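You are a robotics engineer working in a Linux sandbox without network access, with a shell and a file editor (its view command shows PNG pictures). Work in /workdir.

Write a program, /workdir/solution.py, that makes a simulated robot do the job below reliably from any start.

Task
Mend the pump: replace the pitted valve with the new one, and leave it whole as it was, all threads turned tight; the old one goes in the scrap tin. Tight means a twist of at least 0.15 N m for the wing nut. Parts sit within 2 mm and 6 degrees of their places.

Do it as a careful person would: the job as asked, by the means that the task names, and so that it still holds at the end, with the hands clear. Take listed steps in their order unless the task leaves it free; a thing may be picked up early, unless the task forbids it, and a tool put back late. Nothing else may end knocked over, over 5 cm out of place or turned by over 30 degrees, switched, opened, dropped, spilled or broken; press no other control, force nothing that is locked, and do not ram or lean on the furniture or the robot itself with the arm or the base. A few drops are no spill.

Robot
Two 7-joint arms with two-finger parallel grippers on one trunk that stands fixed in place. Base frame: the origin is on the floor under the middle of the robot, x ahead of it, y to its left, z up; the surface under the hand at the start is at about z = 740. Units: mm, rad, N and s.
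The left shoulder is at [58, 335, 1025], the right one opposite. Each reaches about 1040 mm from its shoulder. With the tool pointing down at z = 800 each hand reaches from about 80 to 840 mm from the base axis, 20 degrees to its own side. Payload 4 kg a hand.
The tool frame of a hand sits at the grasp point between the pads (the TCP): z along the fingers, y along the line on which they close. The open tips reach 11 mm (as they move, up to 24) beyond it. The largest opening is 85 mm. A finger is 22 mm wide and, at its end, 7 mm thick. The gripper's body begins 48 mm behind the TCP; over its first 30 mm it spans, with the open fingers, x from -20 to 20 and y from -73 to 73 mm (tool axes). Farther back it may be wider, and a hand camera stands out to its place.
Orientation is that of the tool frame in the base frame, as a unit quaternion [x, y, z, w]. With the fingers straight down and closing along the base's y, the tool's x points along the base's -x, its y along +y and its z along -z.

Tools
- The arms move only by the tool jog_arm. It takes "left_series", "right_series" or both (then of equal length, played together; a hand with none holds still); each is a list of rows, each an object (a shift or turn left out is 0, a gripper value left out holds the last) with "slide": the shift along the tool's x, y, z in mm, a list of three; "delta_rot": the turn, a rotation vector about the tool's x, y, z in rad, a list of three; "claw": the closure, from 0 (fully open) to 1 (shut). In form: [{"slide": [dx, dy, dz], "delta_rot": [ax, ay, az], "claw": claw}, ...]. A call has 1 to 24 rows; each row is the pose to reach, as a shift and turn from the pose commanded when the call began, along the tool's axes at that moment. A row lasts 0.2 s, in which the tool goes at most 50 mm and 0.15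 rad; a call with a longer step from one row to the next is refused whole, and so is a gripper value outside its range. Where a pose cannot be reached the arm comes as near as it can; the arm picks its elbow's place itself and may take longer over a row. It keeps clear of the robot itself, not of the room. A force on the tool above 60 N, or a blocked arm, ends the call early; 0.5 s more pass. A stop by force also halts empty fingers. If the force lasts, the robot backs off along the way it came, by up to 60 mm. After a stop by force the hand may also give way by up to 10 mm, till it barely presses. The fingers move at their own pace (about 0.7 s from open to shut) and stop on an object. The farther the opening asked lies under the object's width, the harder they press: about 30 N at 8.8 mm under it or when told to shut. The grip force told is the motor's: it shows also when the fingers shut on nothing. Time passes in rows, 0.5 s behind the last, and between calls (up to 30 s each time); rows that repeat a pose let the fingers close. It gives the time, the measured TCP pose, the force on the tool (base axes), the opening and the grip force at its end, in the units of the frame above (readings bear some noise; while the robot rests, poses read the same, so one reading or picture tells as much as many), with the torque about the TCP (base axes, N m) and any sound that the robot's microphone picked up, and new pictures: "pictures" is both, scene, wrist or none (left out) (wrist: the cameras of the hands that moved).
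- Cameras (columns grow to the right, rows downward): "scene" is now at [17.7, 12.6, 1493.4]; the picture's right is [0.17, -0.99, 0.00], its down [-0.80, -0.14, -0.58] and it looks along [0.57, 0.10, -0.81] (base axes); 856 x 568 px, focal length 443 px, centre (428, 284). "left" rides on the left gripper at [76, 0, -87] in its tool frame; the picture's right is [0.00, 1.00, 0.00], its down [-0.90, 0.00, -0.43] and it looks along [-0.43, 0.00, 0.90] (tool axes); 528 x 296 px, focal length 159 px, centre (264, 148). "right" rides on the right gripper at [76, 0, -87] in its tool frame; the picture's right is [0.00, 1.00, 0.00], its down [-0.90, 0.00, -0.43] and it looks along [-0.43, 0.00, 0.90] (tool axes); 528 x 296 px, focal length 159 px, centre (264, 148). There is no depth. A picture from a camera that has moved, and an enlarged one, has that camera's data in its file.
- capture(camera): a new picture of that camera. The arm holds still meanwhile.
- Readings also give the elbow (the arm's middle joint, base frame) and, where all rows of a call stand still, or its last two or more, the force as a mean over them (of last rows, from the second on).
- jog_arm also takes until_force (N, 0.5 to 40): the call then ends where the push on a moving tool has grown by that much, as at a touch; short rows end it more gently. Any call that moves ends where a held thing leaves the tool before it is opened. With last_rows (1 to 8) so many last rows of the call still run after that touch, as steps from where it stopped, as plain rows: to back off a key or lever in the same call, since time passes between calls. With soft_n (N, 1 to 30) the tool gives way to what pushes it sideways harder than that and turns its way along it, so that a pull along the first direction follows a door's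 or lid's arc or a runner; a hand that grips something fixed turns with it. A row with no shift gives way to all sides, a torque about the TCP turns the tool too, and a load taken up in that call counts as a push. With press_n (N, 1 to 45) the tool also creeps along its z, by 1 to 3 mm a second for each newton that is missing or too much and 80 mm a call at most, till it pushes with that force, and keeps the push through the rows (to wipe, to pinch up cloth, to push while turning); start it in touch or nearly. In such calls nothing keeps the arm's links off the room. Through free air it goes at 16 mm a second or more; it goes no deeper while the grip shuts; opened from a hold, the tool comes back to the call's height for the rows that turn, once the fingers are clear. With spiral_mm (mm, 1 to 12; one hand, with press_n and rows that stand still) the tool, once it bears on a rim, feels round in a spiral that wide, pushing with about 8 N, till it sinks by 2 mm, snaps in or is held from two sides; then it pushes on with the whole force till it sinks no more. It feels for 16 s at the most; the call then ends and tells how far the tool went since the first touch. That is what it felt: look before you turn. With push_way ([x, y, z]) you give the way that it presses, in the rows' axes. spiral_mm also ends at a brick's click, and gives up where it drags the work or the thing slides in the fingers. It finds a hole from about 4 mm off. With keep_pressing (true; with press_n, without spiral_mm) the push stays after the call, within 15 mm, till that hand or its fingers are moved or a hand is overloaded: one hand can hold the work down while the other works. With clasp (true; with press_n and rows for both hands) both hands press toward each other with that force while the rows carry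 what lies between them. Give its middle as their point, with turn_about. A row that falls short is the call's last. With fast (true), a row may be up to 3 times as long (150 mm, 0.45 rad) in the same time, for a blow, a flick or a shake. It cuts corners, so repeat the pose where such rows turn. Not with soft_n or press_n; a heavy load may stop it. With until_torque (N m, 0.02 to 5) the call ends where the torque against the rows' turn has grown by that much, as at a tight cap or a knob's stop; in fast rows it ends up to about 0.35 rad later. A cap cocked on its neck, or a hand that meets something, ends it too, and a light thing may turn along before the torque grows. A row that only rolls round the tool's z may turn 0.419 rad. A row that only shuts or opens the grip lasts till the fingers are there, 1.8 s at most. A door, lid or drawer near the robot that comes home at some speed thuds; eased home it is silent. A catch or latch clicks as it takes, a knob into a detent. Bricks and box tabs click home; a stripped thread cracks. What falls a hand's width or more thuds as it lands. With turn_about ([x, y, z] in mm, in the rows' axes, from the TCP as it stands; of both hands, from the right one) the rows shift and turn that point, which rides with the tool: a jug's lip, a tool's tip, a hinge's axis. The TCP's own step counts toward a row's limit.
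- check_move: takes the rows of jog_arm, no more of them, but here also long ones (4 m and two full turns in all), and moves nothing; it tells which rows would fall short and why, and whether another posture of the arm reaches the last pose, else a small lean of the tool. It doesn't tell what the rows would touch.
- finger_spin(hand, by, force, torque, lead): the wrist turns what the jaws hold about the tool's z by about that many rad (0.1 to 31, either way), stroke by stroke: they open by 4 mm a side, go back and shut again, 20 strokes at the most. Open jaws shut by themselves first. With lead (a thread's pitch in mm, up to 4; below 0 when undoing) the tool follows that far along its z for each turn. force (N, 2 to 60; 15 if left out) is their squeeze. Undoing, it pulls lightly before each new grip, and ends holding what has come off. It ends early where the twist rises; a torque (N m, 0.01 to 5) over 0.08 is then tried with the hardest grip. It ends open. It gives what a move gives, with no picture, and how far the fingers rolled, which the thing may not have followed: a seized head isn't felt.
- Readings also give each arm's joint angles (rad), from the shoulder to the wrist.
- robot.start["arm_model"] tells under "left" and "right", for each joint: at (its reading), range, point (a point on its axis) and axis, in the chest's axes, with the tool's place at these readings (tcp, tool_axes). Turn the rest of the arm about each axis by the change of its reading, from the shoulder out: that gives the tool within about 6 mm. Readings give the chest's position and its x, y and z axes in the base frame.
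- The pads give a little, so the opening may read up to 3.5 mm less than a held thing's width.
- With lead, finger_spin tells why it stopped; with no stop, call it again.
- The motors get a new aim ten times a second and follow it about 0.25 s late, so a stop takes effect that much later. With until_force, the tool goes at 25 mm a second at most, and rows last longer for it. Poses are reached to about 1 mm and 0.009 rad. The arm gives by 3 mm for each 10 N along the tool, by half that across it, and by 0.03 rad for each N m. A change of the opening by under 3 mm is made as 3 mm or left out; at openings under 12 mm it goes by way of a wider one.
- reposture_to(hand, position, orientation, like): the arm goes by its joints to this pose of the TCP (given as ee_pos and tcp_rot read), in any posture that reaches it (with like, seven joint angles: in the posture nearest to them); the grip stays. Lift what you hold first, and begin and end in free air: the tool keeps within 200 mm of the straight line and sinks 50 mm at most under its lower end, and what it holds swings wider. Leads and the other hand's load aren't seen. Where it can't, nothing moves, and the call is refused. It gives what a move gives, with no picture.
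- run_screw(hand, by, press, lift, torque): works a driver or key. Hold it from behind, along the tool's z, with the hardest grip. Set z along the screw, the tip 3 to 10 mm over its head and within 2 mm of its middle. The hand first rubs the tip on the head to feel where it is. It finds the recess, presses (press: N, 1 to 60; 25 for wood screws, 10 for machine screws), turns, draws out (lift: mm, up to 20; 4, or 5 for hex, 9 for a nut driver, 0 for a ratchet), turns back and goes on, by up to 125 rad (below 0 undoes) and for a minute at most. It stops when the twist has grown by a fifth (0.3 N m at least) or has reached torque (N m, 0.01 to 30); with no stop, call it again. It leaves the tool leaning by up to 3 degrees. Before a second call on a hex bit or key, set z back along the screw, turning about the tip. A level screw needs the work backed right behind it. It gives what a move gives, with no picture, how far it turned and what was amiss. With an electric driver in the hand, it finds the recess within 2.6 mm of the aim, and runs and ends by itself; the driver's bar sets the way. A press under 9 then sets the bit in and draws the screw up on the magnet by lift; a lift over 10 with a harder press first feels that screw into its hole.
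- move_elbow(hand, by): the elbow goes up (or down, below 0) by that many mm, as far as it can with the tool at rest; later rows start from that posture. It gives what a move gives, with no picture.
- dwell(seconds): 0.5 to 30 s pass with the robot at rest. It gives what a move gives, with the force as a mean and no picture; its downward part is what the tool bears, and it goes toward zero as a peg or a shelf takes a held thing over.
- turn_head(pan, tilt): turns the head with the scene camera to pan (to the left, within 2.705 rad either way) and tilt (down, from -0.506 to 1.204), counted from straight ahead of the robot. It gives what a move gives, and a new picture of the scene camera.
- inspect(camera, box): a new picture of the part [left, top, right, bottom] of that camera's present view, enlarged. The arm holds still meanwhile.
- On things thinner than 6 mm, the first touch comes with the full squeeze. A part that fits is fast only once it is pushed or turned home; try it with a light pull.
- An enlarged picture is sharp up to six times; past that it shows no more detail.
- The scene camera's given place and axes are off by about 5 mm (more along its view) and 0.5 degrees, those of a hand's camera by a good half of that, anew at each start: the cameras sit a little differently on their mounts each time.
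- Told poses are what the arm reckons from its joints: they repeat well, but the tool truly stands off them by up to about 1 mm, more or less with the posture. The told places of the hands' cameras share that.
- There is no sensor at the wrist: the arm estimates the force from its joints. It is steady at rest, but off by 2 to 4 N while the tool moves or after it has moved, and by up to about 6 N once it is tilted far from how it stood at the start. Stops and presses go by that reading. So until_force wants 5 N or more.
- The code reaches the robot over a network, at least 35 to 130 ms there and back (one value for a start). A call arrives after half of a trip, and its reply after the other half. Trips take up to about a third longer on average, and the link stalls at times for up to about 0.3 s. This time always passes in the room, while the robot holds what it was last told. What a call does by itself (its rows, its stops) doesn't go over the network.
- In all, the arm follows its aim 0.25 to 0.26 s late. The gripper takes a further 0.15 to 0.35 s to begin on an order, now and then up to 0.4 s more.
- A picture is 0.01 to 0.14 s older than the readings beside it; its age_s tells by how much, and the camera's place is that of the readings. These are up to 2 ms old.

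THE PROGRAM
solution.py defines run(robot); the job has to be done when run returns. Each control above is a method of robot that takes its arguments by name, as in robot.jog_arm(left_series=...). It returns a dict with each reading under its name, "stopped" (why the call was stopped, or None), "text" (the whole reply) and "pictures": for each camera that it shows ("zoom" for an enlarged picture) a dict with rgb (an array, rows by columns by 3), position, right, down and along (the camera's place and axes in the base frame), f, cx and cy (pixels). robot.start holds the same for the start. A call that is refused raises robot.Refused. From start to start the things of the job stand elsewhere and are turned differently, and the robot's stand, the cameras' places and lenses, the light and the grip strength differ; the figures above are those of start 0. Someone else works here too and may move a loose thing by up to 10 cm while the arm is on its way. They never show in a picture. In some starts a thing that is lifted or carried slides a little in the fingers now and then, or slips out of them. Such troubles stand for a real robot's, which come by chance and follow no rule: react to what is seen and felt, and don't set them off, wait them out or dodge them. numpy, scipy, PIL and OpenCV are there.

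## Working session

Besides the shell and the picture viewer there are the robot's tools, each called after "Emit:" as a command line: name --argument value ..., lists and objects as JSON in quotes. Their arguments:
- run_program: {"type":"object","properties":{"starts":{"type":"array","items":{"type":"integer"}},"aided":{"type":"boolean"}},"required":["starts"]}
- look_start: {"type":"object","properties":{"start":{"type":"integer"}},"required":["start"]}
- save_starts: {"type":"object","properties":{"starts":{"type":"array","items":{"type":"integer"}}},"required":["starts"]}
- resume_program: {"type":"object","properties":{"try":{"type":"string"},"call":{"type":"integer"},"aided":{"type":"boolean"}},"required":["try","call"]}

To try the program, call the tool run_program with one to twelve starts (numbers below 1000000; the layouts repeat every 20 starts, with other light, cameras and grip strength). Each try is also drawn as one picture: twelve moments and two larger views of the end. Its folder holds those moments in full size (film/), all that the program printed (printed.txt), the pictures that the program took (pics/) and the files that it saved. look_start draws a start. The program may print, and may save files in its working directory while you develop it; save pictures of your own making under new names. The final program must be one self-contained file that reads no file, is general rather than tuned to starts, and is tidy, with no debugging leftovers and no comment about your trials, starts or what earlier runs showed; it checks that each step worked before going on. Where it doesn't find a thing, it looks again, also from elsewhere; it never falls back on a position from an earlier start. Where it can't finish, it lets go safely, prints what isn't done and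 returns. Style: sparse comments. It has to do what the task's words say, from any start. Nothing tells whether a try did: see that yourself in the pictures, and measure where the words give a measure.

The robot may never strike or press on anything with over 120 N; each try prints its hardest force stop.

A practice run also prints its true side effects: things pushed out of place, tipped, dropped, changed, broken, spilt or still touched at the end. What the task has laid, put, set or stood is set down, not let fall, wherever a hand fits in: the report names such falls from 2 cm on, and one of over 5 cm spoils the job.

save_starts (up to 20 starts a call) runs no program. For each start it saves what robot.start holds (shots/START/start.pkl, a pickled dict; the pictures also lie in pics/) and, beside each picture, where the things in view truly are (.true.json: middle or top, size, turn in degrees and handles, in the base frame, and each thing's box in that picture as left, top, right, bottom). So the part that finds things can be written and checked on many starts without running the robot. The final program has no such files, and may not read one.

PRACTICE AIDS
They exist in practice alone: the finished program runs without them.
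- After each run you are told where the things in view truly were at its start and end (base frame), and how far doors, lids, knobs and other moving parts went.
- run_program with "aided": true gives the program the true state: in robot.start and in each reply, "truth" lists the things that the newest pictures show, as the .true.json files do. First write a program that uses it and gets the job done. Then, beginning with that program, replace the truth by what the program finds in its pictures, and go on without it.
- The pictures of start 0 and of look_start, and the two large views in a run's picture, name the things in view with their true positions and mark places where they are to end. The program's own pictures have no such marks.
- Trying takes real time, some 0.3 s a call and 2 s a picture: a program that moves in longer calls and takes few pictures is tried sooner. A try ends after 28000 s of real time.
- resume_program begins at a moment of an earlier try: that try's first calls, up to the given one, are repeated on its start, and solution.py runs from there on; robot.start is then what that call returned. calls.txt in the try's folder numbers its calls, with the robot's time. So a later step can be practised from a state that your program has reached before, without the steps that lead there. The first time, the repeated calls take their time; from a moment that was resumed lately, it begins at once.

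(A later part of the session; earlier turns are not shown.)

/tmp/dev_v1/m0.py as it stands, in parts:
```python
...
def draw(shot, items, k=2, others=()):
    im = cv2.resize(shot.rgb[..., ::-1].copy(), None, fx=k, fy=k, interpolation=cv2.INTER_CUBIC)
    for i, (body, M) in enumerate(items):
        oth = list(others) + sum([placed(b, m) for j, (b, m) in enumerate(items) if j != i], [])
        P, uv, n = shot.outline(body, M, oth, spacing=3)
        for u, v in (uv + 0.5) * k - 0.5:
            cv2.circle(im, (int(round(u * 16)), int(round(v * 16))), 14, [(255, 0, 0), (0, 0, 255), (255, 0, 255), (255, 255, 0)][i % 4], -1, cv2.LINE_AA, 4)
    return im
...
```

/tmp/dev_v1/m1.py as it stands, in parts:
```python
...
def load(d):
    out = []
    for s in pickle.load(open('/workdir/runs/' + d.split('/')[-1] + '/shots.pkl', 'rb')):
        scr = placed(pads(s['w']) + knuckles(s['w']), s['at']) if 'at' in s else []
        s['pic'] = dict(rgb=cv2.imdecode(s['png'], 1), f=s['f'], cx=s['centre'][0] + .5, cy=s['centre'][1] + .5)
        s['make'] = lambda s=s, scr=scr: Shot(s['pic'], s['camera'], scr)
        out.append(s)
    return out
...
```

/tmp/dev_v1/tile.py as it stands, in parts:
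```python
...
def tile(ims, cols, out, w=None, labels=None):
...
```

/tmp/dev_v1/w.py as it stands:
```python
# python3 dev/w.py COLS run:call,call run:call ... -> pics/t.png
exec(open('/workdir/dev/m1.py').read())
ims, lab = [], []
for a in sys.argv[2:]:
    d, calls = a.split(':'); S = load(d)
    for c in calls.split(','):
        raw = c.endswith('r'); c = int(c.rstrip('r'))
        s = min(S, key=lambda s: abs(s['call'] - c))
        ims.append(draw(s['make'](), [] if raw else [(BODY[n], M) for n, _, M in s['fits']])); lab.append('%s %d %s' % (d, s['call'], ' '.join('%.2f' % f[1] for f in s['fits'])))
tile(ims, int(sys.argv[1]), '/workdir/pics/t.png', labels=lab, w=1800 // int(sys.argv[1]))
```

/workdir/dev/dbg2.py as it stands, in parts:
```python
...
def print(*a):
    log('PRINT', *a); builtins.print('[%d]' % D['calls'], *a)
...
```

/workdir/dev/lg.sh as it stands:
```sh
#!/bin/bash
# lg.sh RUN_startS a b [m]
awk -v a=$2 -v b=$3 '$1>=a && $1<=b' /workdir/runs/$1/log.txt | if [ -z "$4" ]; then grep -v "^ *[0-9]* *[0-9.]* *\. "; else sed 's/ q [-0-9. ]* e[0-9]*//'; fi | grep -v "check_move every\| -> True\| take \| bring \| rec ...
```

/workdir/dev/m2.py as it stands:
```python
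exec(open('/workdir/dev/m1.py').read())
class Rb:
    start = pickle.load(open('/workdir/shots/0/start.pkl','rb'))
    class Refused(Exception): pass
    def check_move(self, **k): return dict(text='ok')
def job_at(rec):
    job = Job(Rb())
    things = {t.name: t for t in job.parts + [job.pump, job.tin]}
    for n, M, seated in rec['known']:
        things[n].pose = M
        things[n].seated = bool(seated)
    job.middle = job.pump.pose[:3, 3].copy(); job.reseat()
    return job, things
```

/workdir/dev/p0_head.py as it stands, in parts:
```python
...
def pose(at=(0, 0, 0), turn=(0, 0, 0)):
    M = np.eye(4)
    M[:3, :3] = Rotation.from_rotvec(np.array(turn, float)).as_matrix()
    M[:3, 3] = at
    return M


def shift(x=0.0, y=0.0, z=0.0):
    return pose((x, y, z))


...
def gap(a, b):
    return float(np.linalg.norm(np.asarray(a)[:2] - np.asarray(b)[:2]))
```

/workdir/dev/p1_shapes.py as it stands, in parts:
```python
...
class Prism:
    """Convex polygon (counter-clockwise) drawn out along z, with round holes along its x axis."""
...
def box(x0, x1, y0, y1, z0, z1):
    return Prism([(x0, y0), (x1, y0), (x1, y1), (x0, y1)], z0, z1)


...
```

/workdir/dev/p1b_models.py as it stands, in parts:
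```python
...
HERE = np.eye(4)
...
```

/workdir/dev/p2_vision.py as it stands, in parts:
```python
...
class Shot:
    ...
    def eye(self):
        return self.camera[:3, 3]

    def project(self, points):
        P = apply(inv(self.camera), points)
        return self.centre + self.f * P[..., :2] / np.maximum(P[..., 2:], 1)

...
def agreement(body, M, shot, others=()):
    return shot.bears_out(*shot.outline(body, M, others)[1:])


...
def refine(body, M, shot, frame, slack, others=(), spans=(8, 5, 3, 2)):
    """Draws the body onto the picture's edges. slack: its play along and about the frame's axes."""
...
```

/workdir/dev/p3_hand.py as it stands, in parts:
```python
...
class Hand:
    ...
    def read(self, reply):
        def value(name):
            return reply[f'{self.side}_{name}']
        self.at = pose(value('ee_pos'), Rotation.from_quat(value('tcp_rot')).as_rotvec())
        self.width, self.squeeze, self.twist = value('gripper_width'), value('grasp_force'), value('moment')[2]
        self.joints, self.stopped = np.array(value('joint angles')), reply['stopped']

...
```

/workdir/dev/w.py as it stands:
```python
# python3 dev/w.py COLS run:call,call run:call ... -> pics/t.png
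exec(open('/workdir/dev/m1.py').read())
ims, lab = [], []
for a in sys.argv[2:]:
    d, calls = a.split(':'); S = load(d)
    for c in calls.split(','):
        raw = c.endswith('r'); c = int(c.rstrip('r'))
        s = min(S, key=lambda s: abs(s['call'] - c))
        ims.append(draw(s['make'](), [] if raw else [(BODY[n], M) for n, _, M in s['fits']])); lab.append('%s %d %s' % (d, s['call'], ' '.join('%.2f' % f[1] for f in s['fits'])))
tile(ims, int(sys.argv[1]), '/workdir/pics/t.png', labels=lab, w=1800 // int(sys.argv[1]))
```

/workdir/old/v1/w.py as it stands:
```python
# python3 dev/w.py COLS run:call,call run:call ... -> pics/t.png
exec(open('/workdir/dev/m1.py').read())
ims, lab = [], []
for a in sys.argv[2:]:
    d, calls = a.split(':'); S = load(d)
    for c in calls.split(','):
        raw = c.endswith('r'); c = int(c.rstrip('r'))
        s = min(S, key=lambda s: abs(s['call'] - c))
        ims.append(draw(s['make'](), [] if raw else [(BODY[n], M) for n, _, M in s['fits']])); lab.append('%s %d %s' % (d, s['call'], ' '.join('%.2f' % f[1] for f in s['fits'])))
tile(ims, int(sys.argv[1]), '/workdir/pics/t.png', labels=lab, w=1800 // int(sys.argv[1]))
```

```bash
cd /workdir; dev/lg.sh 031_start126 139 375 | grep -v "follow_up\|check_move\|scrap tin\|follow pump\|-> (0\.\|-> False\|let_go\|changes\|find \|free_spot\|lay_aside\|put_on_board" | awk '!/\* (follow|match|sightings)/ || $7+0>0.45 || $8+0>0.45' | cut -c1-150 | head -90
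```

```text
 139 313.1 PRINT Trouble: the left wing nut slipped out of the fingers.
 149 330.8 -> ([515.6 39.1 870. ] h1.57 t0.0 [467.6 104.2 755.4] h0.00 t0.0 [450.6 449.3 755.4] h0.00 t0.0)
 153 353.7 * match left wing nut 0.60 [464.4 104.1 763.9] h0.13 t111.0 err [-1.4 0.3 -1.6] tyaw -85.0 ttilt 109
 158 379.2 * follow left wing nut 0.60 [464.5 103.8 764.1] h0.14 t110.3 err [-1.3 0.1 -1.4] tyaw -85.0 ttilt 109
 158 379.2 * match left wing nut 0.59 [464.2 103.8 765. ] h0.14 t110.5 err [-1.5 0.1 -0.5] tyaw -85.0 ttilt 109
 159 379.2 -> ([472. 108.6 778.9] 1.71 0.35 20.70 36.70 False 0.00)
 164 389.8 * follow left wing nut 0.55 [464.3 104.6 764.8] h0.16 t109.2 err [-1.4 1.1 -0.5] tyaw -85.0 ttilt 109
 164 389.8 * match left wing nut 0.56 [464.3 104.4 765.7] h0.16 t109.2 err [-1.4 0.9 0.5] tyaw -85.0 ttilt 109
 165 389.8 -> ([471.9 109.9 779.5] 1.73 0.35 20.92 36.92 False 0.00)
 170 401.5 PRINT Trouble: the left wing nut slipped out of the fingers.
 179 417.2 -> ([515.1 39.2 869.7] h1.57 t0.0 [503.2 85.3 755.4] h0.00 t0.0 [450.6 449.3 755.4] h0.00 t0.0)
 183 439.5 * match left wing nut 0.54 [507.5 77.8 758.6] h1.15 t85.9 err [ 0.6 -0.1 -3.7] tyaw 155.0 ttilt 90
 188 463.2 * follow left wing nut 0.56 [507.2 77.9 758.6] h1.14 t85.8 err [ 0.3 -0. -3.6] tyaw 155.0 ttilt 90
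 188 463.2 * match left wing nut 0.56 [506.8 77.9 759.9] h1.14 t85.9 err [-0.1 -0. -2.4] tyaw 155.0 ttilt 90
 195 463.2 -> ([516.9 99.2 777.4] 1.14 0.35 34 40 True 0.00)
 199 470.6 * follow left wing nut 0.58 [506.5 78. 761.1] h1.13 t87.8 err [-0.2 0. -1.6] tyaw 155.0 ttilt 90
 199 470.6 * match left wing nut 0.62 [506.1 77.3 766.1] h1.14 t91.2 err [-0.8 -0.6 2.9] tyaw 155.0 ttilt 90
 200 470.6 -> ([517.1 101.3 782.3] 4.28 -0.55 34 50 True 0.00)
 208 490.7 PRINT Trouble: the fingers did not close on the left wing nut.
 221 518.9 * match left wing nut 0.51 [512.3 75. 767. ] h0.71 t92.5 err [-2.2 -0.5 3.6] tyaw 131.0 ttilt 90
 222 518.9 -> ([522.8 85. 783.8] 1.50 0.35 30.20 36.20 False 3.58)
 226 527.8 * follow left wing nut 0.58 [513.5 74.9 766.5] h0.71 t91.1 err [-0.9 -0.6 3.4] tyaw 131.0 ttilt 90
 226 527.8 * match left wing nut 0.62 [513.5 74.2 770.6] h0.70 t88.2 err [-1. -1.4 7.9] tyaw 131.0 ttilt 90
 227 527.8 -> ([523.7 84.3 787.9] 1.49 0.35 29.30 45.30 False 0.00)
 234 541.5 -> ([582.3 104.2 755.4] 1.57)
 234 541.5 set_down left [582.3 104.2 755.4] 1.57 -0.00
 236 543.6 PRINT Trouble: the left wing nut slipped out of the fingers.
 244 558.2 -> ([515.3 38.3 870. ] h1.57 t0.0 [486.8 -2.3 755.4] h0.00 t0.0 [561.8 136.7 755.4] h0.00 t0.0 [450.7 449.2 755.4] h0.00 t0.0)
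 250 583.7 * match left wing nut 0.58 [562.1 138.3 755.6] h-0.87 t82.4 err [ 1.5 -1.2 -6.1] tyaw 40.0 ttilt 90
 255 606.7 * follow left wing nut 0.58 [561.8 138.7 756.2] h-0.86 t83.6 err [ 1.2 -0.8 -5.7] tyaw 40.0 ttilt 90
 255 606.7 * match left wing nut 0.61 [557.9 139.4 769.2] h-0.87 t90.4 err [-2.7 -0.2 6.1] tyaw 40.0 ttilt 90
 256 606.7 -> ([573. 121.5 786.7] 2.27 -0.35 34 50 True 0.00)
 261 617.8 * follow left wing nut 0.61 [561.7 137.4 766.4] h-0.86 t90.9 err [ 1.2 -2.2 3.3] tyaw 40.0 ttilt 90
 261 617.8 * match left wing nut 0.62 [561.1 138.2 765.1] h-0.87 t90.5 err [ 0.5 -1.3 2. ] tyaw 40.0 ttilt 90
 262 617.8 -> ([576.2 120.4 782.5] 2.27 -0.35 34 50 True 0.00)
 265 624.7 PRINT Trouble: something is in the way of the fingers at the left wing nut.
 276 646.5 * follow left wing nut 0.59 [559.8 138.8 763.3] h-0.87 t84.5 err [-0.8 -0.8 1.3] tyaw 40.0 ttilt 90
 276 646.5 * match left wing nut 0.60 [561.2 138.7 757.5] h-0.86 t84.6 err [ 0.7 -0.8 -4.5] tyaw 40.0 ttilt 90
 276 646.5 -> ([566. 133.1 774.3] 3.85 0 15.45 31.45 False 0.00)
 280 657.5 * follow left wing nut 0.58 [559.6 139. 761.8] h-0.89 t88.4 err [-1.1 -0.7 -0.9] tyaw 40.0 ttilt 90
 280 657.5 * match left wing nut 0.58 [561.2 140.4 766.3] h-0.86 t89.1 err [0.6 0.8 3.4] tyaw 40.0 ttilt 90
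 280 657.5 -> ([565.4 132. 778.4] 3.83 0 18.46 34.46 False 0.00)
 283 664.9 PRINT Trouble: something is in the way of the fingers at the left wing nut.
 293 686.5 -> ([515.4 38.3 869.7] h1.57 t0.0 [486.8 -2.3 755.4] h0.00 t0.0 [561.8 136.6 755.4] h0.00 t0.0 [449.4 448.7 755.4] h0.00 t0.0)
 299 711.4 * match left wing nut 0.58 [560. 139.2 761.6] h-0.85 t94.2 err [-0.4 -0.2 -2.1] tyaw 40.0 ttilt 90
 304 733.0 * sightings left wing nut 0.46 [561.2 141.5 763.1] h-1.04 t84.8 err [-0.8 0.9 1. ] tyaw 40.0 ttilt 90
 306 740.1 * follow left wing nut 0.57 [559.4 139.5 764.7] h-0.89 t89.6 err [-1.3 -0.2 1.7] tyaw 40.0 ttilt 90
 306 740.1 * match left wing nut 0.58 [561.9 138.6 756.1] h-0.86 t83.9 err [ 1.3 -0.9 -5.9] tyaw 40.0 ttilt 90
 311 766.1 * sightings left wing nut 0.50 [562.5 139.4 762.8] h-0.92 t90.1 err [ 1.6 -0.5 -0.2] tyaw 40.0 ttilt 90
 314 774.2 * follow left wing nut 0.58 [560.7 139.1 761.3] h-0.87 t84.7 err [ 0. -0.5 -0.8] tyaw 40.0 ttilt 90
 314 774.2 * match left wing nut 0.60 [561.6 138.9 757.2] h-0.86 t84.7 err [ 1. -0.6 -4.8] tyaw 40.0 ttilt 90
 322 804.7 * follow left wing nut 0.56 [560.7 138.8 761.9] h-0.88 t82.9 err [-0. -0.8 0.1] tyaw 40.0 ttilt 90
 322 804.7 * match left wing nut 0.62 [558.1 139.3 768.7] h-0.87 t90.4 err [-2.5 -0.3 5.7] tyaw 40.0 ttilt 90
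 325 819.3 * sightings left wing nut 0.50 [ 630.5 -309.5 767.6] h2.18 t124.7 err [ 110.9 -261.7 -117.1] tyaw -90.0 ttilt 0
 328 828.0 * sightings left wing nut 0.58 [455.2 358.1 764.4] h2.68 t88.4 err [-120.7 230.5 1.7] tyaw 40.0 ttilt 90
 335 845.4 * sightings left wing nut 0.83 [560.7 139. 763.9] h-0.88 t90.4 err [ 0.1 -0.6 0.9] tyaw 40.0 ttilt 90
 337 848.1 * follow left wing nut 0.57 [560.7 138.6 762.1] h-0.88 t84.0 err [-0. -1. 0.2] tyaw 40.0 ttilt 90
 337 848.1 * match left wing nut 0.58 [561. 138.6 760.3] h-0.87 t83.9 err [ 0.4 -1. -1.6] tyaw 40.0 ttilt 90
 345 879.9 * follow left wing nut 0.59 [561. 139.3 760.1] h-0.87 t85.4 err [ 0.5 -0.3 -2.1] tyaw 40.0 ttilt 90
 345 879.9 * match left wing nut 0.59 [561.8 139.3 757.2] h-0.86 t84.6 err [ 1.2 -0.3 -4.8] tyaw 40.0 ttilt 90
 346 879.9 -> ([577. 121.5 776.4] 2.28 -0.35 34 40 True 0.00)
 350 888.7 * follow left wing nut 0.62 [560.3 139.3 763.3] h-0.88 t89.8 err [-0.3 -0.4 0.4] tyaw 40.0 ttilt 90
 350 888.7 * match left wing nut 0.64 [561.2 138.1 765.1] h-0.87 t90.4 err [ 0.6 -1.5 2. ] tyaw 40.0 ttilt 90
 351 888.7 -> ([576.3 120.2 782.6] 2.27 -0.35 34 40 True 0.00)
 354 896.5 PRINT Trouble: something is in the way of the fingers at the left wing nut.
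 365 917.3 * follow left wing nut 0.59 [559.8 138.8 763.5] h-0.87 t84.8 err [-0.8 -0.8 1.4] tyaw 40.0 ttilt 90
 365 917.3 * match left wing nut 0.60 [558.7 139.3 766.2] h-0.86 t92.7 err [-1.9 -0.3 2.7] tyaw 40.0 ttilt 90
 365 917.3 -> ([567.7 131.5 781.7] 1.49 0 29.66 45.66 False 0.00)
 368 924.5 * follow left wing nut 0.58 [559.7 137.8 767.4] h-0.87 t90.7 err [-0.9 -1.8 4.3] tyaw 40.0 ttilt 90
 368 924.5 * match left wing nut 0.58 [559.7 137.8 767.4] h-0.87 t90.7 err [-0.9 -1.8 4.3] tyaw 40.0 ttilt 90
 368 924.5 -> ([568.8 130. 783.3] 1.49 0 29.80 45.80 False 0.00)
 374 937.7 DROP left wing nut
 375 938.9 PRINT Trouble: the left wing nut slipped out of the fingers.
```

```bash
cd /workdir; dev/lg.sh 031_start134 103 250 m | grep  "PRINT\|TOUCH\|-> (\[\|follow left\|match left" | awk '!/\* (follow|match|sightings)/ || $8+0>0.45' | cut -c1-150 | head -40; dev/lg.sh 031_start84 323 384 m | grep  "PRINT\|TOUCH\|-> (\[\|follow clamp\|match clamp\|thud" | cut -c1-150 | head -40
```

```text
 103 240.2 PRINT Trouble: the left wing nut slipped out of the fingers.
 112 256.8 -> ([515.7 141.3 869.1] h1.57 t0.0 [591.8 246.2 755.5] h0.00 t0.0 [496.2 101.3 755.5] h0.00 t0.0)
 116 278.5 * match left wing nut 0.69 [584.2 238.4 779.3] h1.44 t138.3 err [ 1. -0. -1.1] tyaw 82.0 ttilt 138
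 120 293.8 * follow left wing nut 0.73 [584.1 237.9 779.5] h1.44 t138.8 err [ 1. -0.6 -1. ] tyaw 82.0 ttilt 138
 120 293.8 -> ([585.4 247.3 787. ] -0.14 0 30.59 46.59 False 0.00)
 122 296.1 * follow left wing nut 0.68 [584. 238.2 780.6] h1.45 t138.5 err [ 0.8 -0.2 0.1] tyaw 82.0 ttilt 138
 122 296.1 -> ([585.2 247.7 788.1] -0.12 0 30.57 46.57 False 0.00)
 124 300.1 . l 11 [585.2 248. 794.1] y-0.12 w 46.8 F [-1.0, 0.0, 3.5] M 0.08 TOUCH 11
 125 301.3 . l 2 [585.2 247.9 794.1] y-0.12 w 46.8 F [-1.6, 0.4, 2.4] M 0.1 TOUCH 2
 125 301.3 PRINT Trouble: something is in the way of the fingers at the left wing nut.
 135 322.0 * follow left wing nut 0.73 [583.7 238.2 780.2] h1.43 t138.5 err [ 0.7 -0.3 -0.3] tyaw 82.0 ttilt 138
 135 322.0 -> ([584.7 244.7 788.5] 1.43 0 16.00 32.00 False 0.00)
 138 327.4 * follow left wing nut 0.80 [583.8 239.1 780.3] h1.45 t138.5 err [ 0.6 0.6 -0.2] tyaw 82.0 ttilt 138
 138 327.4 -> ([584.6 245.6 788.6] 1.45 0 16.00 32.00 False 0.00)
 140 331.4 . l 11 [585.2 245.9 796.3] y1.45 w 32.0 F [-1.0, 0.1, 2.7] M 0.13 TOUCH 11
 141 332.5 . l 2 [585.3 245.7 796.3] y1.45 w 32.0 F [-1.2, -0.3, 2.4] M 0.1 TOUCH 2
 141 332.5 PRINT Trouble: something is in the way of the fingers at the left wing nut.
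 151 350.6 -> ([514.9 141.5 868.8] h1.57 t0.0 [591.9 246.3 755.5] h0.00 t0.0 [494.9 101. 755.5] h0.00 t0.0)
 155 372.3 * match left wing nut 0.58 [584.5 237.2 778.9] h1.46 t132.4 err [ 1.3 -0.5 -0.8] tyaw 82.0 ttilt 138
 161 397.4 * match left wing nut 0.61 [583.7 237.7 780.5] h1.43 t134.3 err [ 0.6 -0.2 0.6] tyaw 82.0 ttilt 138
 174 450.0 * match left wing nut 0.70 [585. 238.3 778.3] h1.43 t138.4 err [ 1.9 -0.1 -2.1] tyaw 82.0 ttilt 138
 182 479.3 * match left wing nut 0.60 [584.1 237.8 780.3] h1.45 t134.2 err [ 1. -0.2 0.4] tyaw 82.0 ttilt 138
 201 537.9 * match left wing nut 0.67 [584. 238.3 780.1] h1.44 t137.6 err [ 0.9 -0. -0.2] tyaw 82.0 ttilt 138
 207 560.9 * follow left wing nut 0.73 [584.2 238.2 779.7] h1.43 t138.3 err [ 1.1 -0.2 -0.7] tyaw 82.0 ttilt 138
 207 560.9 -> ([584.5 245.6 787.7] 0.65 0 24.95 40.95 False 0.00)
 210 565.6 * follow left wing nut 0.65 [584. 238.4 779.8] h1.44 t138.6 err [ 0.8 -0.1 -0.6] tyaw 82.0 ttilt 138
 210 565.6 -> ([584.3 245.6 787.8] 0.66 0 24.82 40.82 False 0.00)
 212 570.2 . l 11 [584.8 245.6 795.2] y0.66 w 41.2 F [-1.7, 0.6, 2.2] M 0.06 TOUCH 11
 213 571.5 . l 2 [584.9 245.3 795.2] y0.66 w 41.2 F [-2.9, -0.3, 2.8] M -0.1 TOUCH 2
 213 571.5 PRINT Trouble: something is in the way of the fingers at the left wing nut.
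 223 591.0 * follow left wing nut 0.73 [584.1 238. 779.9] h1.43 t138.5 err [ 1.1 -0.5 -0.6] tyaw 82.0 ttilt 138
 223 591.0 -> ([585.9 245.1 787.8] 2.21 0 24.91 40.91 False 0.00)
 227 599.8 * follow left wing nut 0.65 [583.1 238.5 780.7] h1.45 t138.2 err [-0.1 0. 0.3] tyaw 82.0 ttilt 138
 227 599.8 -> ([584.8 245.8 788.7] 2.24 0 25.17 41.17 False 0.00)
 229 604.8 . l 11 [585.8 245.8 794.3] y-4.04 w 41.2 F [0.2, 0.8, -0.4] M -0.08 TOUCH 11
 230 606.0 . l 2 [585.7 245.9 794.1] y-4.04 w 41.2 F [0.7, -0.2, 0.1] M 0.07 TOUCH 2
 230 606.0 PRINT Trouble: something is in the way of the fingers at the left wing nut.
 240 627.5 * follow left wing nut 0.73 [583.8 238.1 780.4] h1.43 t138.4 err [ 0.7 -0.3 -0.1] tyaw 82.0 ttilt 138
 240 627.5 -> ([584.7 244.7 788.7] 1.43 0 16.00 22.00 False 0.00)
 243 632.9 * follow left wing nut 0.81 [584. 239. 780.8] h1.45 t138.4 err [0.9 0.5 0.4] tyaw 82.0 ttilt 138
 323 624.5 PRINT Trouble: the clamp bar slipped out of the fingers.
 330 635.4 -> ([665.3 -49.9 859.6] h1.57 t0.0 [485.3 -29.6 755.6] h0.00 t0.0)
 332 638.5 * follow clamp bar 0.04 [665.6 -48.8 859.7] h1.57 t0.0 err [169.6 -18.8 116.3] tyaw -90.0 ttilt 0
 332 638.5 * match clamp bar 0.36 [667.2 -73.2 906.7] h-0.00 t54.2 err [174.9 -43.3 161.4] tyaw -90.0 ttilt 0
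 334 657.2 * follow clamp bar 0.15 [492.3 -30.5 755.6] h0.02 t0.0 err [-3.7 -0.5 12.3] tyaw -90.0 ttilt 0
 334 657.2 * match clamp bar 0.80 [496.4 -30.3 742.6] h1.56 t0.0 err [ 0.4 -0.3 -0.7] tyaw -90.0 ttilt 0
 336 668.8 * follow clamp bar 0.75 [496.5 -30.6 742.5] h1.57 t0.0 err [ 0.5 -0.6 -0.8] tyaw -90.0 ttilt 0
 336 668.8 -> ([496.5 -30.6 768.5] -1.58 0 21.90 37.90 True 0.00)
 339 673.3 * follow clamp bar 0.68 [496.1 -31.1 741.5] h1.57 t0.0 err [ 0.1 -1.1 -1.8] tyaw -90.0 ttilt 0
 339 673.3 -> ([496.1 -31.1 767.5] -1.57 0 21.90 37.90 True 0.00)
 341 677.9 . r 15 [496.9 -31.3 777.7] y-1.57 w 37.9 F [-1.8, 0.5, 2.0] M -0.03 TOUCH 15
 342 679.0 . r 3 [496.9 -31.4 777.7] y-1.58 w 37.9 F [-1.3, 1.0, -0.1] M -0.1 TOUCH 3
 342 679.0 PRINT Trouble: something is in the way of the fingers at the clamp bar.
 350 692.8 * follow clamp bar 0.74 [495.7 -30.4 742.4] h1.57 t0.0 err [-0.3 -0.4 -0.9] tyaw -90.0 ttilt 0
 350 692.8 -> ([495.7 -30.4 768.4] -1.57 0 21.90 27.90 True 0.00)
 353 698.3 * follow clamp bar 0.68 [495.7 -31.2 741.9] h1.57 t0.0 err [-0.3 -1.2 -1.5] tyaw -90.0 ttilt 0
 353 698.3 -> ([495.7 -31.2 767.8] -1.58 0 21.90 27.90 True 0.00)
 355 702.9 . r 15 [495.9 -31.1 778.9] y-1.58 w 28.0 F [0.1, 2.2, 1.1] M 0.09 TOUCH 15
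 356 704.0 . r 3 [496.4 -31.2 778.7] y-1.58 w 28.0 F [-0.1, 1.1, 2.4] M -0.02 TOUCH 3
 356 704.0 PRINT Trouble: something is in the way of the fingers at the clamp bar.
 364 717.7 -> ([664.8 -49.6 859.9] h1.57 t0.0 [485.1 -31. 755.6] h0.00 t0.0)
 366 721.6 * follow clamp bar 0.04 [665.1 -48.3 860. ] h1.57 t0.0 err [169.1 -18.3 116.6] tyaw -90.0 ttilt 0
 366 721.6 * match clamp bar 0.11 [635.7 -60.2 940.4] h2.32 t70.4 err [136.8 -27. 193.9] tyaw -90.0 ttilt 0
 368 741.0 * follow clamp bar 0.15 [492.4 -30.3 755.5] h0.02 t0.0 err [-3.6 -0.3 12.1] tyaw -90.0 ttilt 0
 368 741.0 * match clamp bar 0.80 [496.4 -30.2 742.8] h1.57 t0.0 err [ 0.4 -0.2 -0.5] tyaw -90.0 ttilt 0
 373 762.4 * follow clamp bar 0.72 [495.7 -30.5 744.1] h1.57 t0.0 err [-0.3 -0.5 0.7] tyaw -90.0 ttilt 0
 376 769.1 * follow clamp bar 0.11 [949. 168.5 754.9] h-0.07 t0.0 err [453. 198.5 11.6] tyaw -90.0 ttilt 0
 376 769.1 * match clamp bar 0.69 [884.1 208.2 772.8] h0.04 t47.8 err [391.6 238.3 27.9] tyaw -90.0 ttilt 0
 378 779.0 * follow clamp bar 0.67 [884.8 223.7 772.6] h0.02 t47.8 err [392.3 253.8 27.8] tyaw -90.0 ttilt 0
 379 779.0 -> ([881.2 230.9 787.6] 2.37 0.70 23.21 39.21 False 0.00)
 383 787.1 * follow clamp bar 0.08 [878.5 223.6 772.7] h0.04 t48.4 err [386. 253.7 27.8] tyaw -90.0 ttilt 0
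 383 787.1 * match clamp bar 0.35 [871.5 218. 742.8] h3.14 t0.0 err [375.5 248. -0.6] tyaw -90.0 ttilt 0
 383 787.1 PRINT Trouble: the clamp bar is not where it was.
```

```bash
cd /workdir; cat > /tmp/blk.py <<'E'
exec(open('/workdir/dev/m2.py').read())
from scipy.optimize import minimize
S = load('031_start134'); mid = np.array([515, 100, 755.])
hs = [s for s in S if s['tag'] != 'scene' and s['fits'] and 'nut' in s['fits'][0][0] and s['call'] > 114 and gap(s['fits'][0][2][:3, 3], (584, 240)) < 20][:14:2]
shots = [s['make']() for s in hs]
def body(p): return [(Prism([(-p[0], -p[1]), (p[0], -p[1]), (p[0], p[1]), (-p[0], p[1])], 0, p[2], [(0, p[3])]), HERE)]
def f(p): return -np.mean([agreement(body(p), pose(mid + (p[4], p[5], 0)), sh) for sh in shots])
r = min((minimize(f, [w, w, h, 8.5, 65, 175], method='Nelder-Mead', options=dict(maxfev=120, initial_simplex=np.array([w, w, h, 8.5, 65, 175]) + np.vstack([np.zeros(6), np.eye(6)]))) for w in (21, 22, 23) for h in (16, 18, 20)), key=lambda r: r.fun)
print(r.x, r.fun)
ims = [draw(sh, [(body(r.x), pose(mid + (*r.x[4:], 0)))]) for sh in shots[:4]]
sc = [s for s in S if s['tag'] == 'scene']
for s in sc[:2]:
    sh = s['make'](); print(s['call'], sh.eye)
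    ims.append(draw(sh, [([(box(-155, 145, -240, 240, -12, 0), HERE)], pose(mid)), (body(r.x), pose(mid + (*r.x[4:], 0)))]))
sh = sc[1]['make'](); uv = sh.project(mid + (65, 160, 20)).astype(int); print([h[uv[1], uv[0]] for h in sh.hues])
tile(ims, 3, '/workdir/pics/t.png', labels=[''] * 6, w=600)
E
python3 /tmp/blk.py
```

```text
[ 26.14  25.23  21.99   7.4   56.78 171.27] -0.2627945266641926
7 [  16.6   21.1 1494.4]
13 [  16.6   21.1 1494.4]
[np.float32(0.18596458), np.float32(0.15780687), np.float32(103.33322)]
```

View /workdir/pics/t.png

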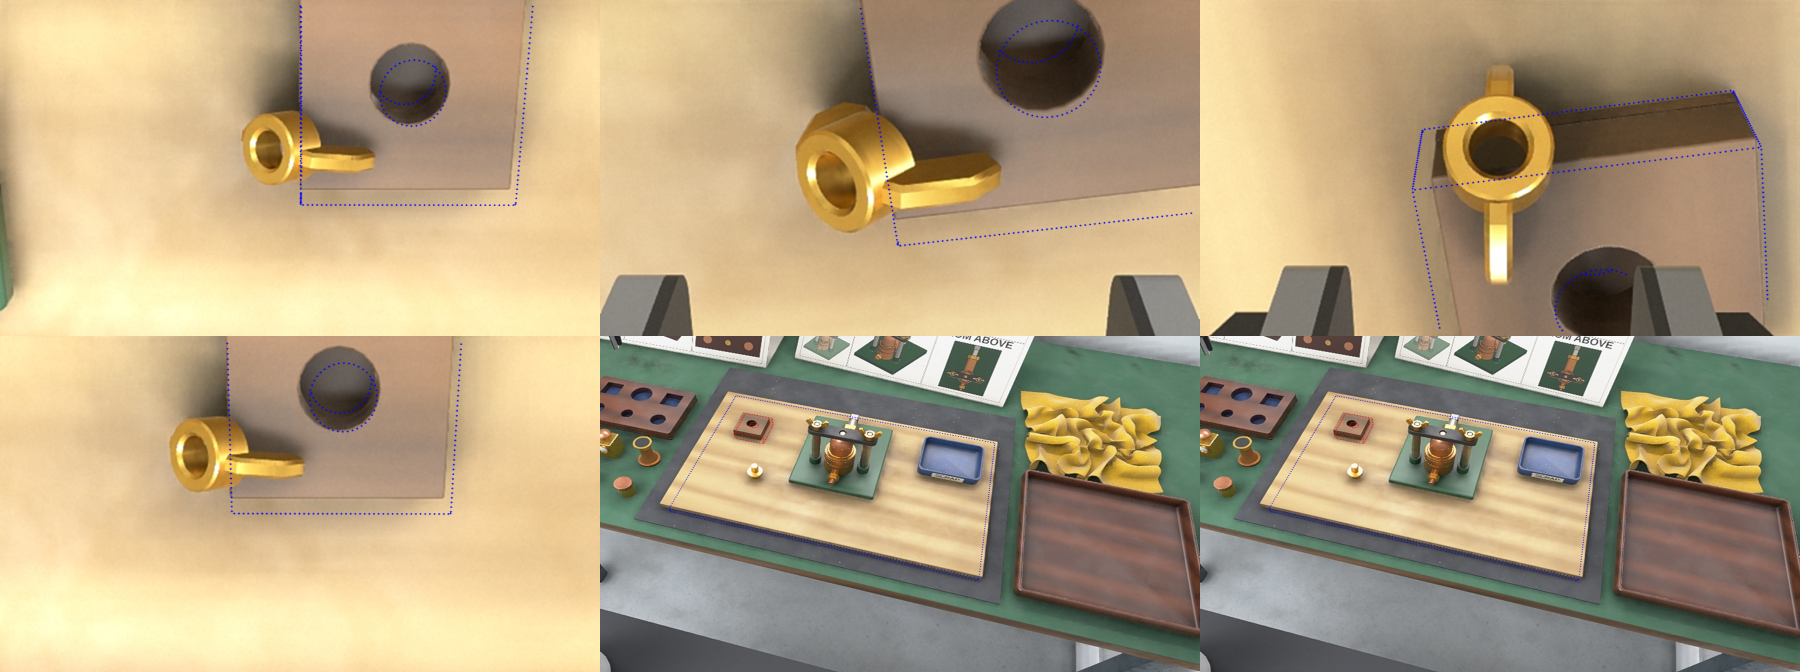

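```bash
cd /workdir; cat > /tmp/blk2.py <<'E'
exec(open('/tmp/blk.py').read().split("r = min(")[0])
from itertools import product
def g(p, sh):
    M = pose(mid + (55, 170, 0)); M = refine(body(p), M, sh, M, (4, 4, 0, 0, 0, 0.01), spans=(12, 8, 5, 3, 2)); return agreement(body(p), M, sh), M[:3, 3] - mid
res = []
for w, h, r in product((22, 23, 24, 25), (14, 16, 18, 20), (8.5, 9)):
    R = [g((w, w, h, r), sh) for sh in shots]; res.append((np.mean([x[0] for x in R]), w, h, r, np.median([x[1] for x in R], 0)))
for r in sorted(res, key=lambda r: -r[0])[:5]: print(r)
for d in ('031_start134', '031_start84', '031_start126'):
    S = load(d); sc = [s for s in S if s['tag'] == 'scene']; s = [s for s in sc if s['fits'] and s['fits'][0][0] == 'pump' and s['call'] > 8][0]; sh = s['make'](); M0 = s['fits'][0][2]
    res = []
    for x, y in product((140, 145, 150, 155), (245, 250, 255, 260)):
        b = [(box(-x, x, -y, y, -12, 0), HERE)]; M = M0 @ shift(-5); M = refine(b, M, sh, M, (6, 6, 0, 0, 0, 0.01), spans=(8, 5, 3, 2)); res.append((agreement(b, M, sh), x, y, (M - M0)[:3, 3]))
    print(d, sorted(res, key=lambda r: -r[0])[:3])
    sh0 = sh
    uv = sh.project(M0[:3, 3] + np.array([(55, 155, 16), (40, 170, 16), (70, 170, 16), (-100, 0, 0), (-100, 200, 0), (0, -110, 0)])).astype(int); print([np.round(h[uv[:, 1], uv[:, 0]], 2) for h in sh.hues])
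E
python3 /tmp/blk2.py
```

```text
(np.float64(0.6886104220777172), 25, 18, 9, array([ 55.62, 170.83,  -0.  ]))
(np.float64(0.6489013207377737), 25, 16, 9, array([ 56.3, 171. ,   0. ]))
(np.float64(0.5651481462365401), 25, 18, 8.5, array([ 55.61, 170.84,  -0.  ]))
(np.float64(0.5622511966225568), 25, 20, 9, array([ 55.29, 170.65,  -0.  ]))
(np.float64(0.5576873045727996), 25, 14, 9, array([ 56.71, 171.05,   0.  ]))
031_start134 [(0.6752472082611619, 150, 255, array([-6.48, -2.  , -0.  ])), (0.6692473557447612, 150, 250, array([-6.5 , -0.24, -0.  ])), (0.6505861305377846, 150, 245, array([-6.52, -5.38, -0.  ]))]
[array([0.2 , 0.22, 0.18, 0.12, 0.1 , 0.13], dtype=float32), array([0.17, 0.2 , 0.13, 0.25, 0.27, 0.27], dtype=float32), array([106.72, 112.18,  96.18, 149.82, 154.08, 146.14], dtype=float32)]
031_start84 [(0.618753552080044, 150, 245, array([-4.69,  3.5 , -0.  ])), (0.6172715421458015, 150, 250, array([-4.64, -1.47, -0.  ])), (0.6106090807343442, 150, 255, array([-4.59, -6.5 , -0.  ]))]
[array([0.14, 0.17, 0.14, 0.09, 0.07, 0.1 ], dtype=float32), array([0.19, 0.21, 0.16, 0.24, 0.26, 0.27], dtype=float32), array([ 97.36, 104.02,  92.96, 147.64, 157.49, 142.55], dtype=float32)]
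031_start126 [(0.9431878742830017, 150, 250, array([-5.88,  0.7 , -0.  ])), (0.6816062300632401, 150, 255, array([-5.85, -4.01, -0.  ])), (0.6757128461110962, 150, 245, array([-5.85, -4.54, -0.  ]))]
[array([0.18, 0.2 , 0.16, 0.12, 0.12, 0.12], dtype=float32), array([0.18, 0.21, 0.16, 0.26, 0.28, 0.28], dtype=float32), array([101.1 , 108.69,  94.87, 148.29, 155.57, 142.91], dtype=float32)]
```

```bash
cd /workdir; python3 dev/w.py 3 031_start126:164,199,261,280,350,335
```

```text
(no output)
```

View /workdir/pics/t.png

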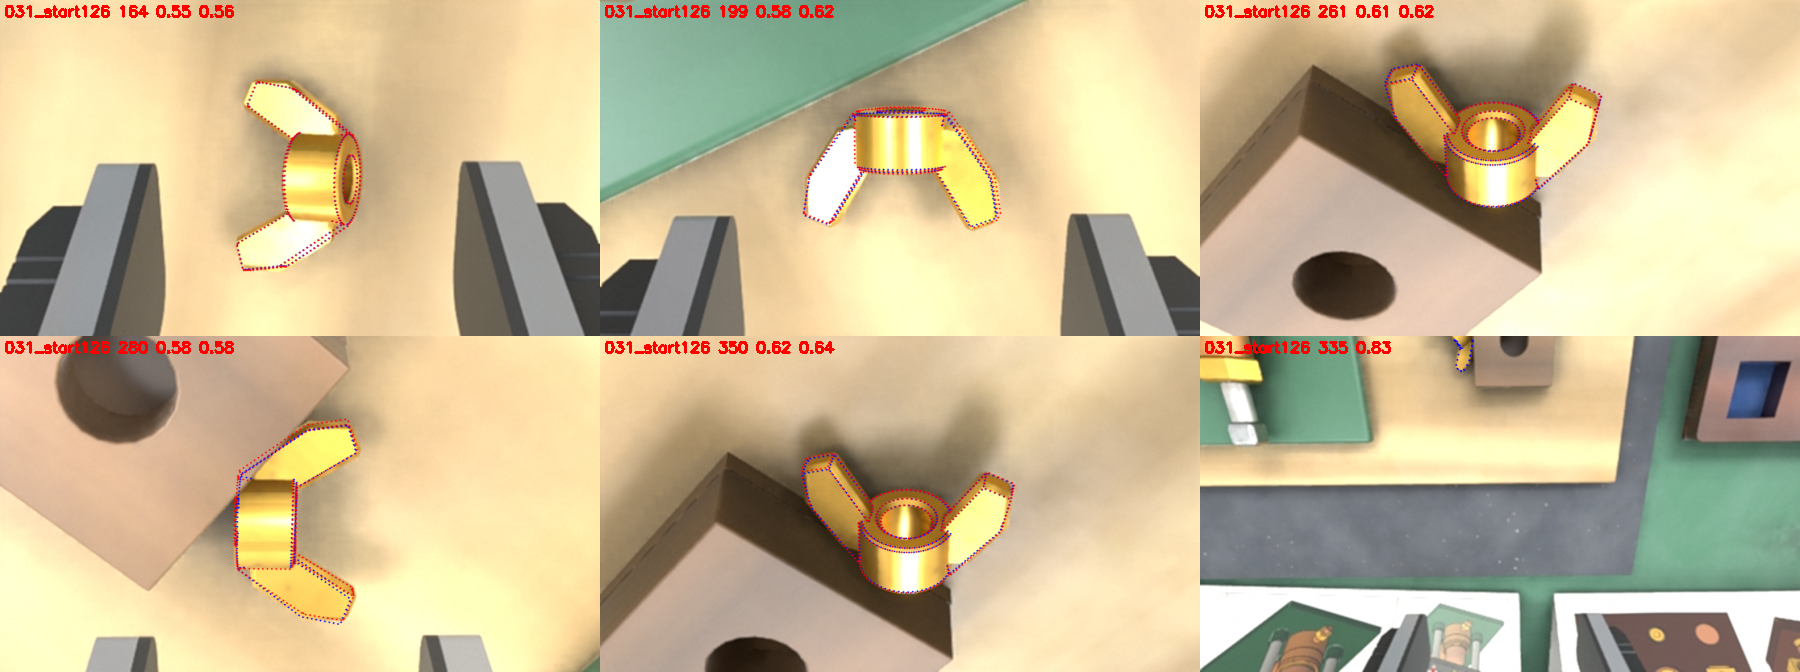

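```bash
cd /workdir
grep -l "had to be dragged" runs/0[23]*/printed.txt; cat > dev/e10.py <<'E'
import numpy as np
def run(robot):
    def jog(tag, rows, **k):
        r = robot.jog_arm(left_series=rows, **k)
        print(tag, r['left_ee_pos'], 'q7 %.2f' % r['left_joint angles'][6], 'w', r['left_gripper_width'], 'F', r['left_force'], 'M', r['left_moment'][2], str(r['stopped'])[:40])
        return r
    def roll(tag, a, step=0.1, **k):
        n = int(abs(a) / step) + 1
        return jog(tag, [dict(delta_rot=[0, 0, -a * (i + 1) / n]) for i in range(n)], **k)
    def pull(tag):
        z = jog(tag + ' rest', [dict(slide=[0, 0, 0])])['left_ee_pos'][2]
        up = jog(tag + ' pull', [dict(slide=[0, 0, -4])])['left_ee_pos'][2] - z
        print('  follows', round(up, 1))
        jog(tag + ' back', [dict(slide=[0, 0, 4])])
    def regrip(a):
        jog('open', [dict(claw=0.48)]); roll('free', a, 0.4); jog('shut', [dict(claw=1)])
    pull('first')
    roll('cw', -0.9, until_torque=0.5)
    pull('after cw')
    roll('ccw', 0.9, until_torque=0.5)
    pull('back at start')
    for k in range(3):
        roll('ccw more', 0.25, 0.05, until_torque=0.5)
    pull('after ccw')
    roll('cw', -0.75, until_torque=0.5)
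    regrip(np.pi)
    roll('cw half turn', -np.pi, 0.2, until_torque=0.5)
    regrip(np.pi)
    roll('cw half turn', -np.pi, 0.2, until_torque=0.5)
    pull('after a turn in')
    for k in range(3):
        r = roll('ccw half turn', np.pi, 0.2, until_torque=0.6)
        pull('out %d' % k)
        if r['stopped']: break
        regrip(-np.pi)
E
cp dev/e10.py solution.py
```

```text
runs/029_start84/printed.txt
runs/029_start85/printed.txt
runs/029_start89/printed.txt
runs/030_start90/printed.txt
```

Emit:
resume_program --try "031_start132" --call 152 --aided true

```text
start 132: the program ran to its end; ended at 482 s after 50 calls; force stops 0; side effects: pump nut1 is still touched; picture: runs/032_start132/film.png
truly, at the start (base frame, mm): new valve middle [373.0, 47.0, 773.0], turned 49.0 degrees; air vessel middle [465.0, 50.0, 838.0], turned -90.0 degrees; clamp bar middle [465.0, 50.0, 864.0], turned -90.0 degrees; wing nut middle [465.0, 90.0, 879.0], turned -90.0 degrees; wing nut middle [465.0, 10.0, 879.0], turned -90.0 degrees; pump tin top [530.0, -125.0, 759.0], turned -90.0 degrees; safety valve middle [405.0, 365.0, 769.0], turned -90.0 degrees; engine lamp middle [403.0, 435.0, 773.0], turned -90.0 degrees; grease cup middle [325.0, 365.0, 758.0], turned -90.0 degrees; carrying block middle [520.0, 445.0, 752.0], turned -90.0 degrees; feed pump middle [495.0, 50.0, 817.0], turned -90.0 degrees; whistle middle [405.0, 500.0, 777.0], turned -90.0 degrees; grease cup middle [325.0, 435.0, 758.0], turned -90.0 degrees; pump kit board middle [460.0, 50.0, 758.0], turned -90.0 degrees; scrap tin middle [530.0, -125.0, 766.0], turned -90.0 degrees; engine lamp middle [323.0, 500.0, 773.0], turned -90.0 degrees
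truly, at the end (base frame, mm): new valve middle [373.0, 47.0, 773.0], turned 49.0 degrees; air vessel middle [465.0, 49.0, 838.0], turned -90.0 degrees; clamp bar middle [465.0, 49.0, 864.0], turned -90.0 degrees; wing nut middle [513.0, 162.0, 765.0], turned -88.0 degrees; wing nut middle [465.0, 9.0, 887.0], turned -128.0 degrees; pump tin top [530.0, -125.0, 759.0], turned -90.0 degrees; feed pump middle [495.0, 49.0, 817.0], turned -90.0 degrees; pump kit board middle [460.0, 50.0, 758.0], turned -90.0 degrees; scrap tin middle [530.0, -125.0, 766.0], turned -90.0 degrees; wooden tray middle [420.0, -370.0, 754.0], turned -90.0 degrees; duster middle [673.0, -360.0, 753.0], its own corners [[563.0, -258.0, 745.0], [572.0, -473.0, 741.0], [780.0, -488.0, 741.0], [784.0, -235.0, 741.0]], 37% lying open; leaflet middle [823.0, -20.0, 873.0], turned -89.0 degrees; safety valve middle [405.0, 365.0, 769.0], turned -90.0 degrees; grease cup middle [325.0, 365.0, 758.0], turned -90.0 degrees
6, 0.3, -0.6] M 0.06 None
free [465.5, 8.7, 904.1] q7 -0.86 w 44.0 F [0.4, -0.8, -0.5] M -0.09 None
shut [465.1, 9.5, 903.5] q7 -0.86 w 16.0 F [0.9, -2.0, -1.1] M 0.03 None
cw half turn [464.6, 9.0, 903.0] q7 1.88 w 16.0 F [0.7, -3.2, -0.2] M 0.08 None
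open [464.5, 9.8, 903.4] q7 1.88 w 44.0 F [-0.8, -0.1, -0.8] M 0.22 None
free [464.4, 9.0, 904.2] q7 -0.79 w 44.0 F [0.2, -0.9, -0.4] M 0.05 None
shut [464.9, 9.2, 903.5] q7 -0.79 w 16.0 F [1.0, -0.9, -0.6] M 0.1 None
cw half turn [465.0, 9.3, 902.9] q7 2.00 w 16.0 F [0.1, -1.0, -0.7] M 0.04 None
after a turn in rest [465.0, 9.3, 902.9] q7 2.00 w 16.0 F [0.1, -1.2, -2.6] M 0.05 None
after a turn in pull [465.0, 9.3, 902.9] q7 2.00 w 16.0 F [1.8, -2.4, -11.3] M 0.05 None
  follows 0.0
after a turn in back [465.0, 9.3, 902.9] q7 2.00 w 16.0 F [-0.3, -1.3, -5.3] M 0.05 None
ccw half turn [465.0, 9.6, 903.8] q7 -0.79 w 16.0 F [-0.8, -0.6, -1.1] M -0.04 None
out 0 rest [465.0, 9.6, 903.8] q7 -0.78 w 16.0 F [-0.3, -0.9, -1.0] M 0.0 None
out 0 pull [465.0, 9.6, 903.8] q7 -0.78 w 16.0 F [0.9, -1.5, -11.0] M -0.01 None
  follows 0.0
out 0 back [465.0, 9.6, 903.8] q7 -0.78 w 16.0 F [-1.5, -0.4, -3.1] M -0.01 None
open [465.0, 9.7, 903.6] q7 -0.78 w 44.0 F [-0.5, -0.6, -0.6] M 0.09 None
free [464.8, 10.1, 903.2] q7 1.07 w 44.0 F [-0.4, -0.6, -0.1] M -0.02 None
shut [465.2, 9.1, 903.6] q7 1.07 w 16.0 F [1.3, -3.7, -0.5] M -0.09 None
ccw half turn [465.0, 9.4, 904.0] q7 -1.62 w 16.0 F [0.1, -1.3, -1.1] M -0.08 None
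out 1 rest [465.0, 9.4, 904.0] q7 -1.62 w 16.0 F [0.0, -1.0, -1.0] M -0.04 None
out 1 pull [465.0, 9.4, 904.0] q7 -1.62 w 16.0 F [1.5, -2.7, -9.7] M -0.05 None
  follows 0.0
out 1 back [465.0, 9.4, 904.0] q7 -1.62 w 16.0 F [-0.7, -0.7, -0.9] M -0.04 None
open [465.1, 9.4, 904.1] q7 -1.62 w 44.0 F [-0.3, -0.7, -1.2] M -0.03 None
free [465.3, 9.7, 903.7] q7 0.79 w 44.0 F [0.0, -0.2, -0.8] M 0.06 None
shut [465.3, 9.5, 903.5] q7 0.79 w 16.0 F [0.3, -0.7, -0.8] M 0.07 None
ccw half turn [465.1, 9.6, 903.7] q7 -2.04 w 16.0 F [-1.2, -0.6, -0.2] M 0.13 None
out 2 rest [465.2, 9.7, 903.7] q7 -2.04 w 16.0 F [-1.2, -0.3, 0.0] M 0.13 None
out 2 pull [464.7, 9.5, 907.4] q7 -2.03 w 16.0 F [0.2, -0.8, -1.1] M 0.05 None
  follows 3.7
out 2 back [465.2, 9.4, 903.6] q7 -2.04 w 16.0 F [-0.4, -1.3, -0.3] M 0.03 None
open [465.1, 9.4, 903.6] q7 -2.04 w 44.0 F [-0.4, -1.2, 0.1] M 0.03 None
free [464.7, 9.7, 903.7] q7 0.79 w 44.0 F [0.9, -0.5, 0.3] M -0.01 None
shut [464.6, 9.3, 903.8] q7 0.79 w 16.0 F [1.3, -1.3, 0.1] M 0.13 None
```

```bash
cd /workdir; head -26 runs/032_start132/printed.txt | cut -c1-150; for s in 029_start84 029_start85 029_start89 030_start90; do grep "Trouble\|mended\|Not done" runs/$s/printed.txt | cut -c1-90 | grep -A2 dragged | head -6; echo; done
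```

```text
first rest [464.9, 9.0, 904.3] q7 1.49 w 16.0 F [-0.9, -0.9, 1.5] M 0.02 None
first pull [465.1, 9.4, 907.6] q7 1.49 w 16.0 F [0.3, -0.8, -0.6] M -0.12 None
  follows 3.3
first back [465.0, 9.3, 904.5] q7 1.49 w 16.0 F [0.3, -0.6, 0.7] M 0.16 None
cw [464.9, 9.2, 904.4] q7 2.27 w 16.0 F [-0.9, -0.5, -0.8] M 0.13 None
after cw rest [464.9, 9.2, 904.4] q7 2.27 w 16.0 F [-1.0, -0.2, -1.0] M 0.11 None
after cw pull [465.0, 9.2, 904.4] q7 2.27 w 16.0 F [0.7, -2.0, -9.6] M 0.12 None
  follows 0.0
after cw back [464.9, 9.2, 904.4] q7 2.27 w 16.0 F [-1.6, 0.0, -2.7] M 0.13 None
ccw [465.4, 9.2, 904.5] q7 1.49 w 16.0 F [0.7, -0.4, -0.9] M 0.09 None
back at start rest [465.4, 9.2, 904.5] q7 1.49 w 16.0 F [0.4, -0.7, -1.2] M 0.07 None
back at start pull [465.1, 9.4, 907.8] q7 1.49 w 16.0 F [0.7, -0.5, -1.3] M 0.03 None
  follows 3.3
back at start back [465.2, 9.1, 904.2] q7 1.49 w 16.0 F [-0.5, -1.2, 0.3] M 0.03 None
ccw more [465.2, 9.0, 904.2] q7 1.27 w 16.0 F [0.2, 0.3, 0.5] M 0.17 None
ccw more [465.0, 9.2, 904.3] q7 1.07 w 16.0 F [-0.1, -1.5, -1.1] M 0.14 None
ccw more [465.2, 9.3, 904.2] q7 0.85 w 16.0 F [-1.2, -0.9, -1.4] M -0.1 None
after ccw rest [465.2, 9.4, 904.2] q7 0.85 w 16.0 F [-0.9, -1.0, -1.5] M -0.11 None
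after ccw pull [465.1, 9.3, 907.9] q7 0.85 w 16.0 F [-0.1, -0.3, -1.4] M -0.02 None
  follows 3.7
after ccw back [465.1, 9.2, 904.2] q7 0.85 w 16.0 F [-0.4, -1.7, -0.2] M 0.09 None
cw [465.0, 8.9, 904.1] q7 1.48 w 16.0 F [-0.6, -0.1, -0.2] M 0.08 None
open [465.0, 8.9, 904.0] q7 1.48 w 44.0 F [-0.6, 0.3, -0.6] M 0.06 None
free [465.5, 8.7, 904.1] q7 -0.86 w 44.0 F [0.4, -0.8, -0.5] M -0.09 None
shut [465.1, 9.5, 903.5] q7 -0.86 w 16.0 F [0.9, -2.0, -1.1] M 0.03 None
cw half turn [464.6, 9.0, 903.0] q7 1.88 w 16.0 F [0.7, -3.2, -0.2] M 0.08 None
[208] Trouble: the pitted valve had to be dragged into the open.
[217] Trouble: the pitted valve had to be dragged into the open.
[226] Trouble: the pitted valve had to be dragged into the open.
[235] Trouble: the pitted valve had to be dragged into the open.
[244] Trouble: the pitted valve had to be dragged into the open.
[246] Not done: put the pitted valve in the scrap tin; fit the new valve; fit the air vess

[216] Trouble: the pitted valve had to be dragged into the open.
[228] Trouble: something is in the way of the fingers at the pitted valve.
[242] Trouble: something is in the way of the fingers at the pitted valve.
--
[271] Trouble: the pitted valve had to be dragged into the open.
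[273] Not done: put the pitted valve in the scrap tin; fit the new valve; fit the air vess

[89] Trouble: the left wing nut had to be dragged into the open.
[181] Trouble: the clamp bar slipped out of the fingers.
[442] The pump is mended.

[237] Trouble: the right wing nut had to be dragged into the open.
[255] Trouble: the right wing nut had to be dragged into the open.
[322] Trouble: the air vessel slipped out of the fingers.
[368] Trouble: the pitted valve slipped out of the fingers.
```

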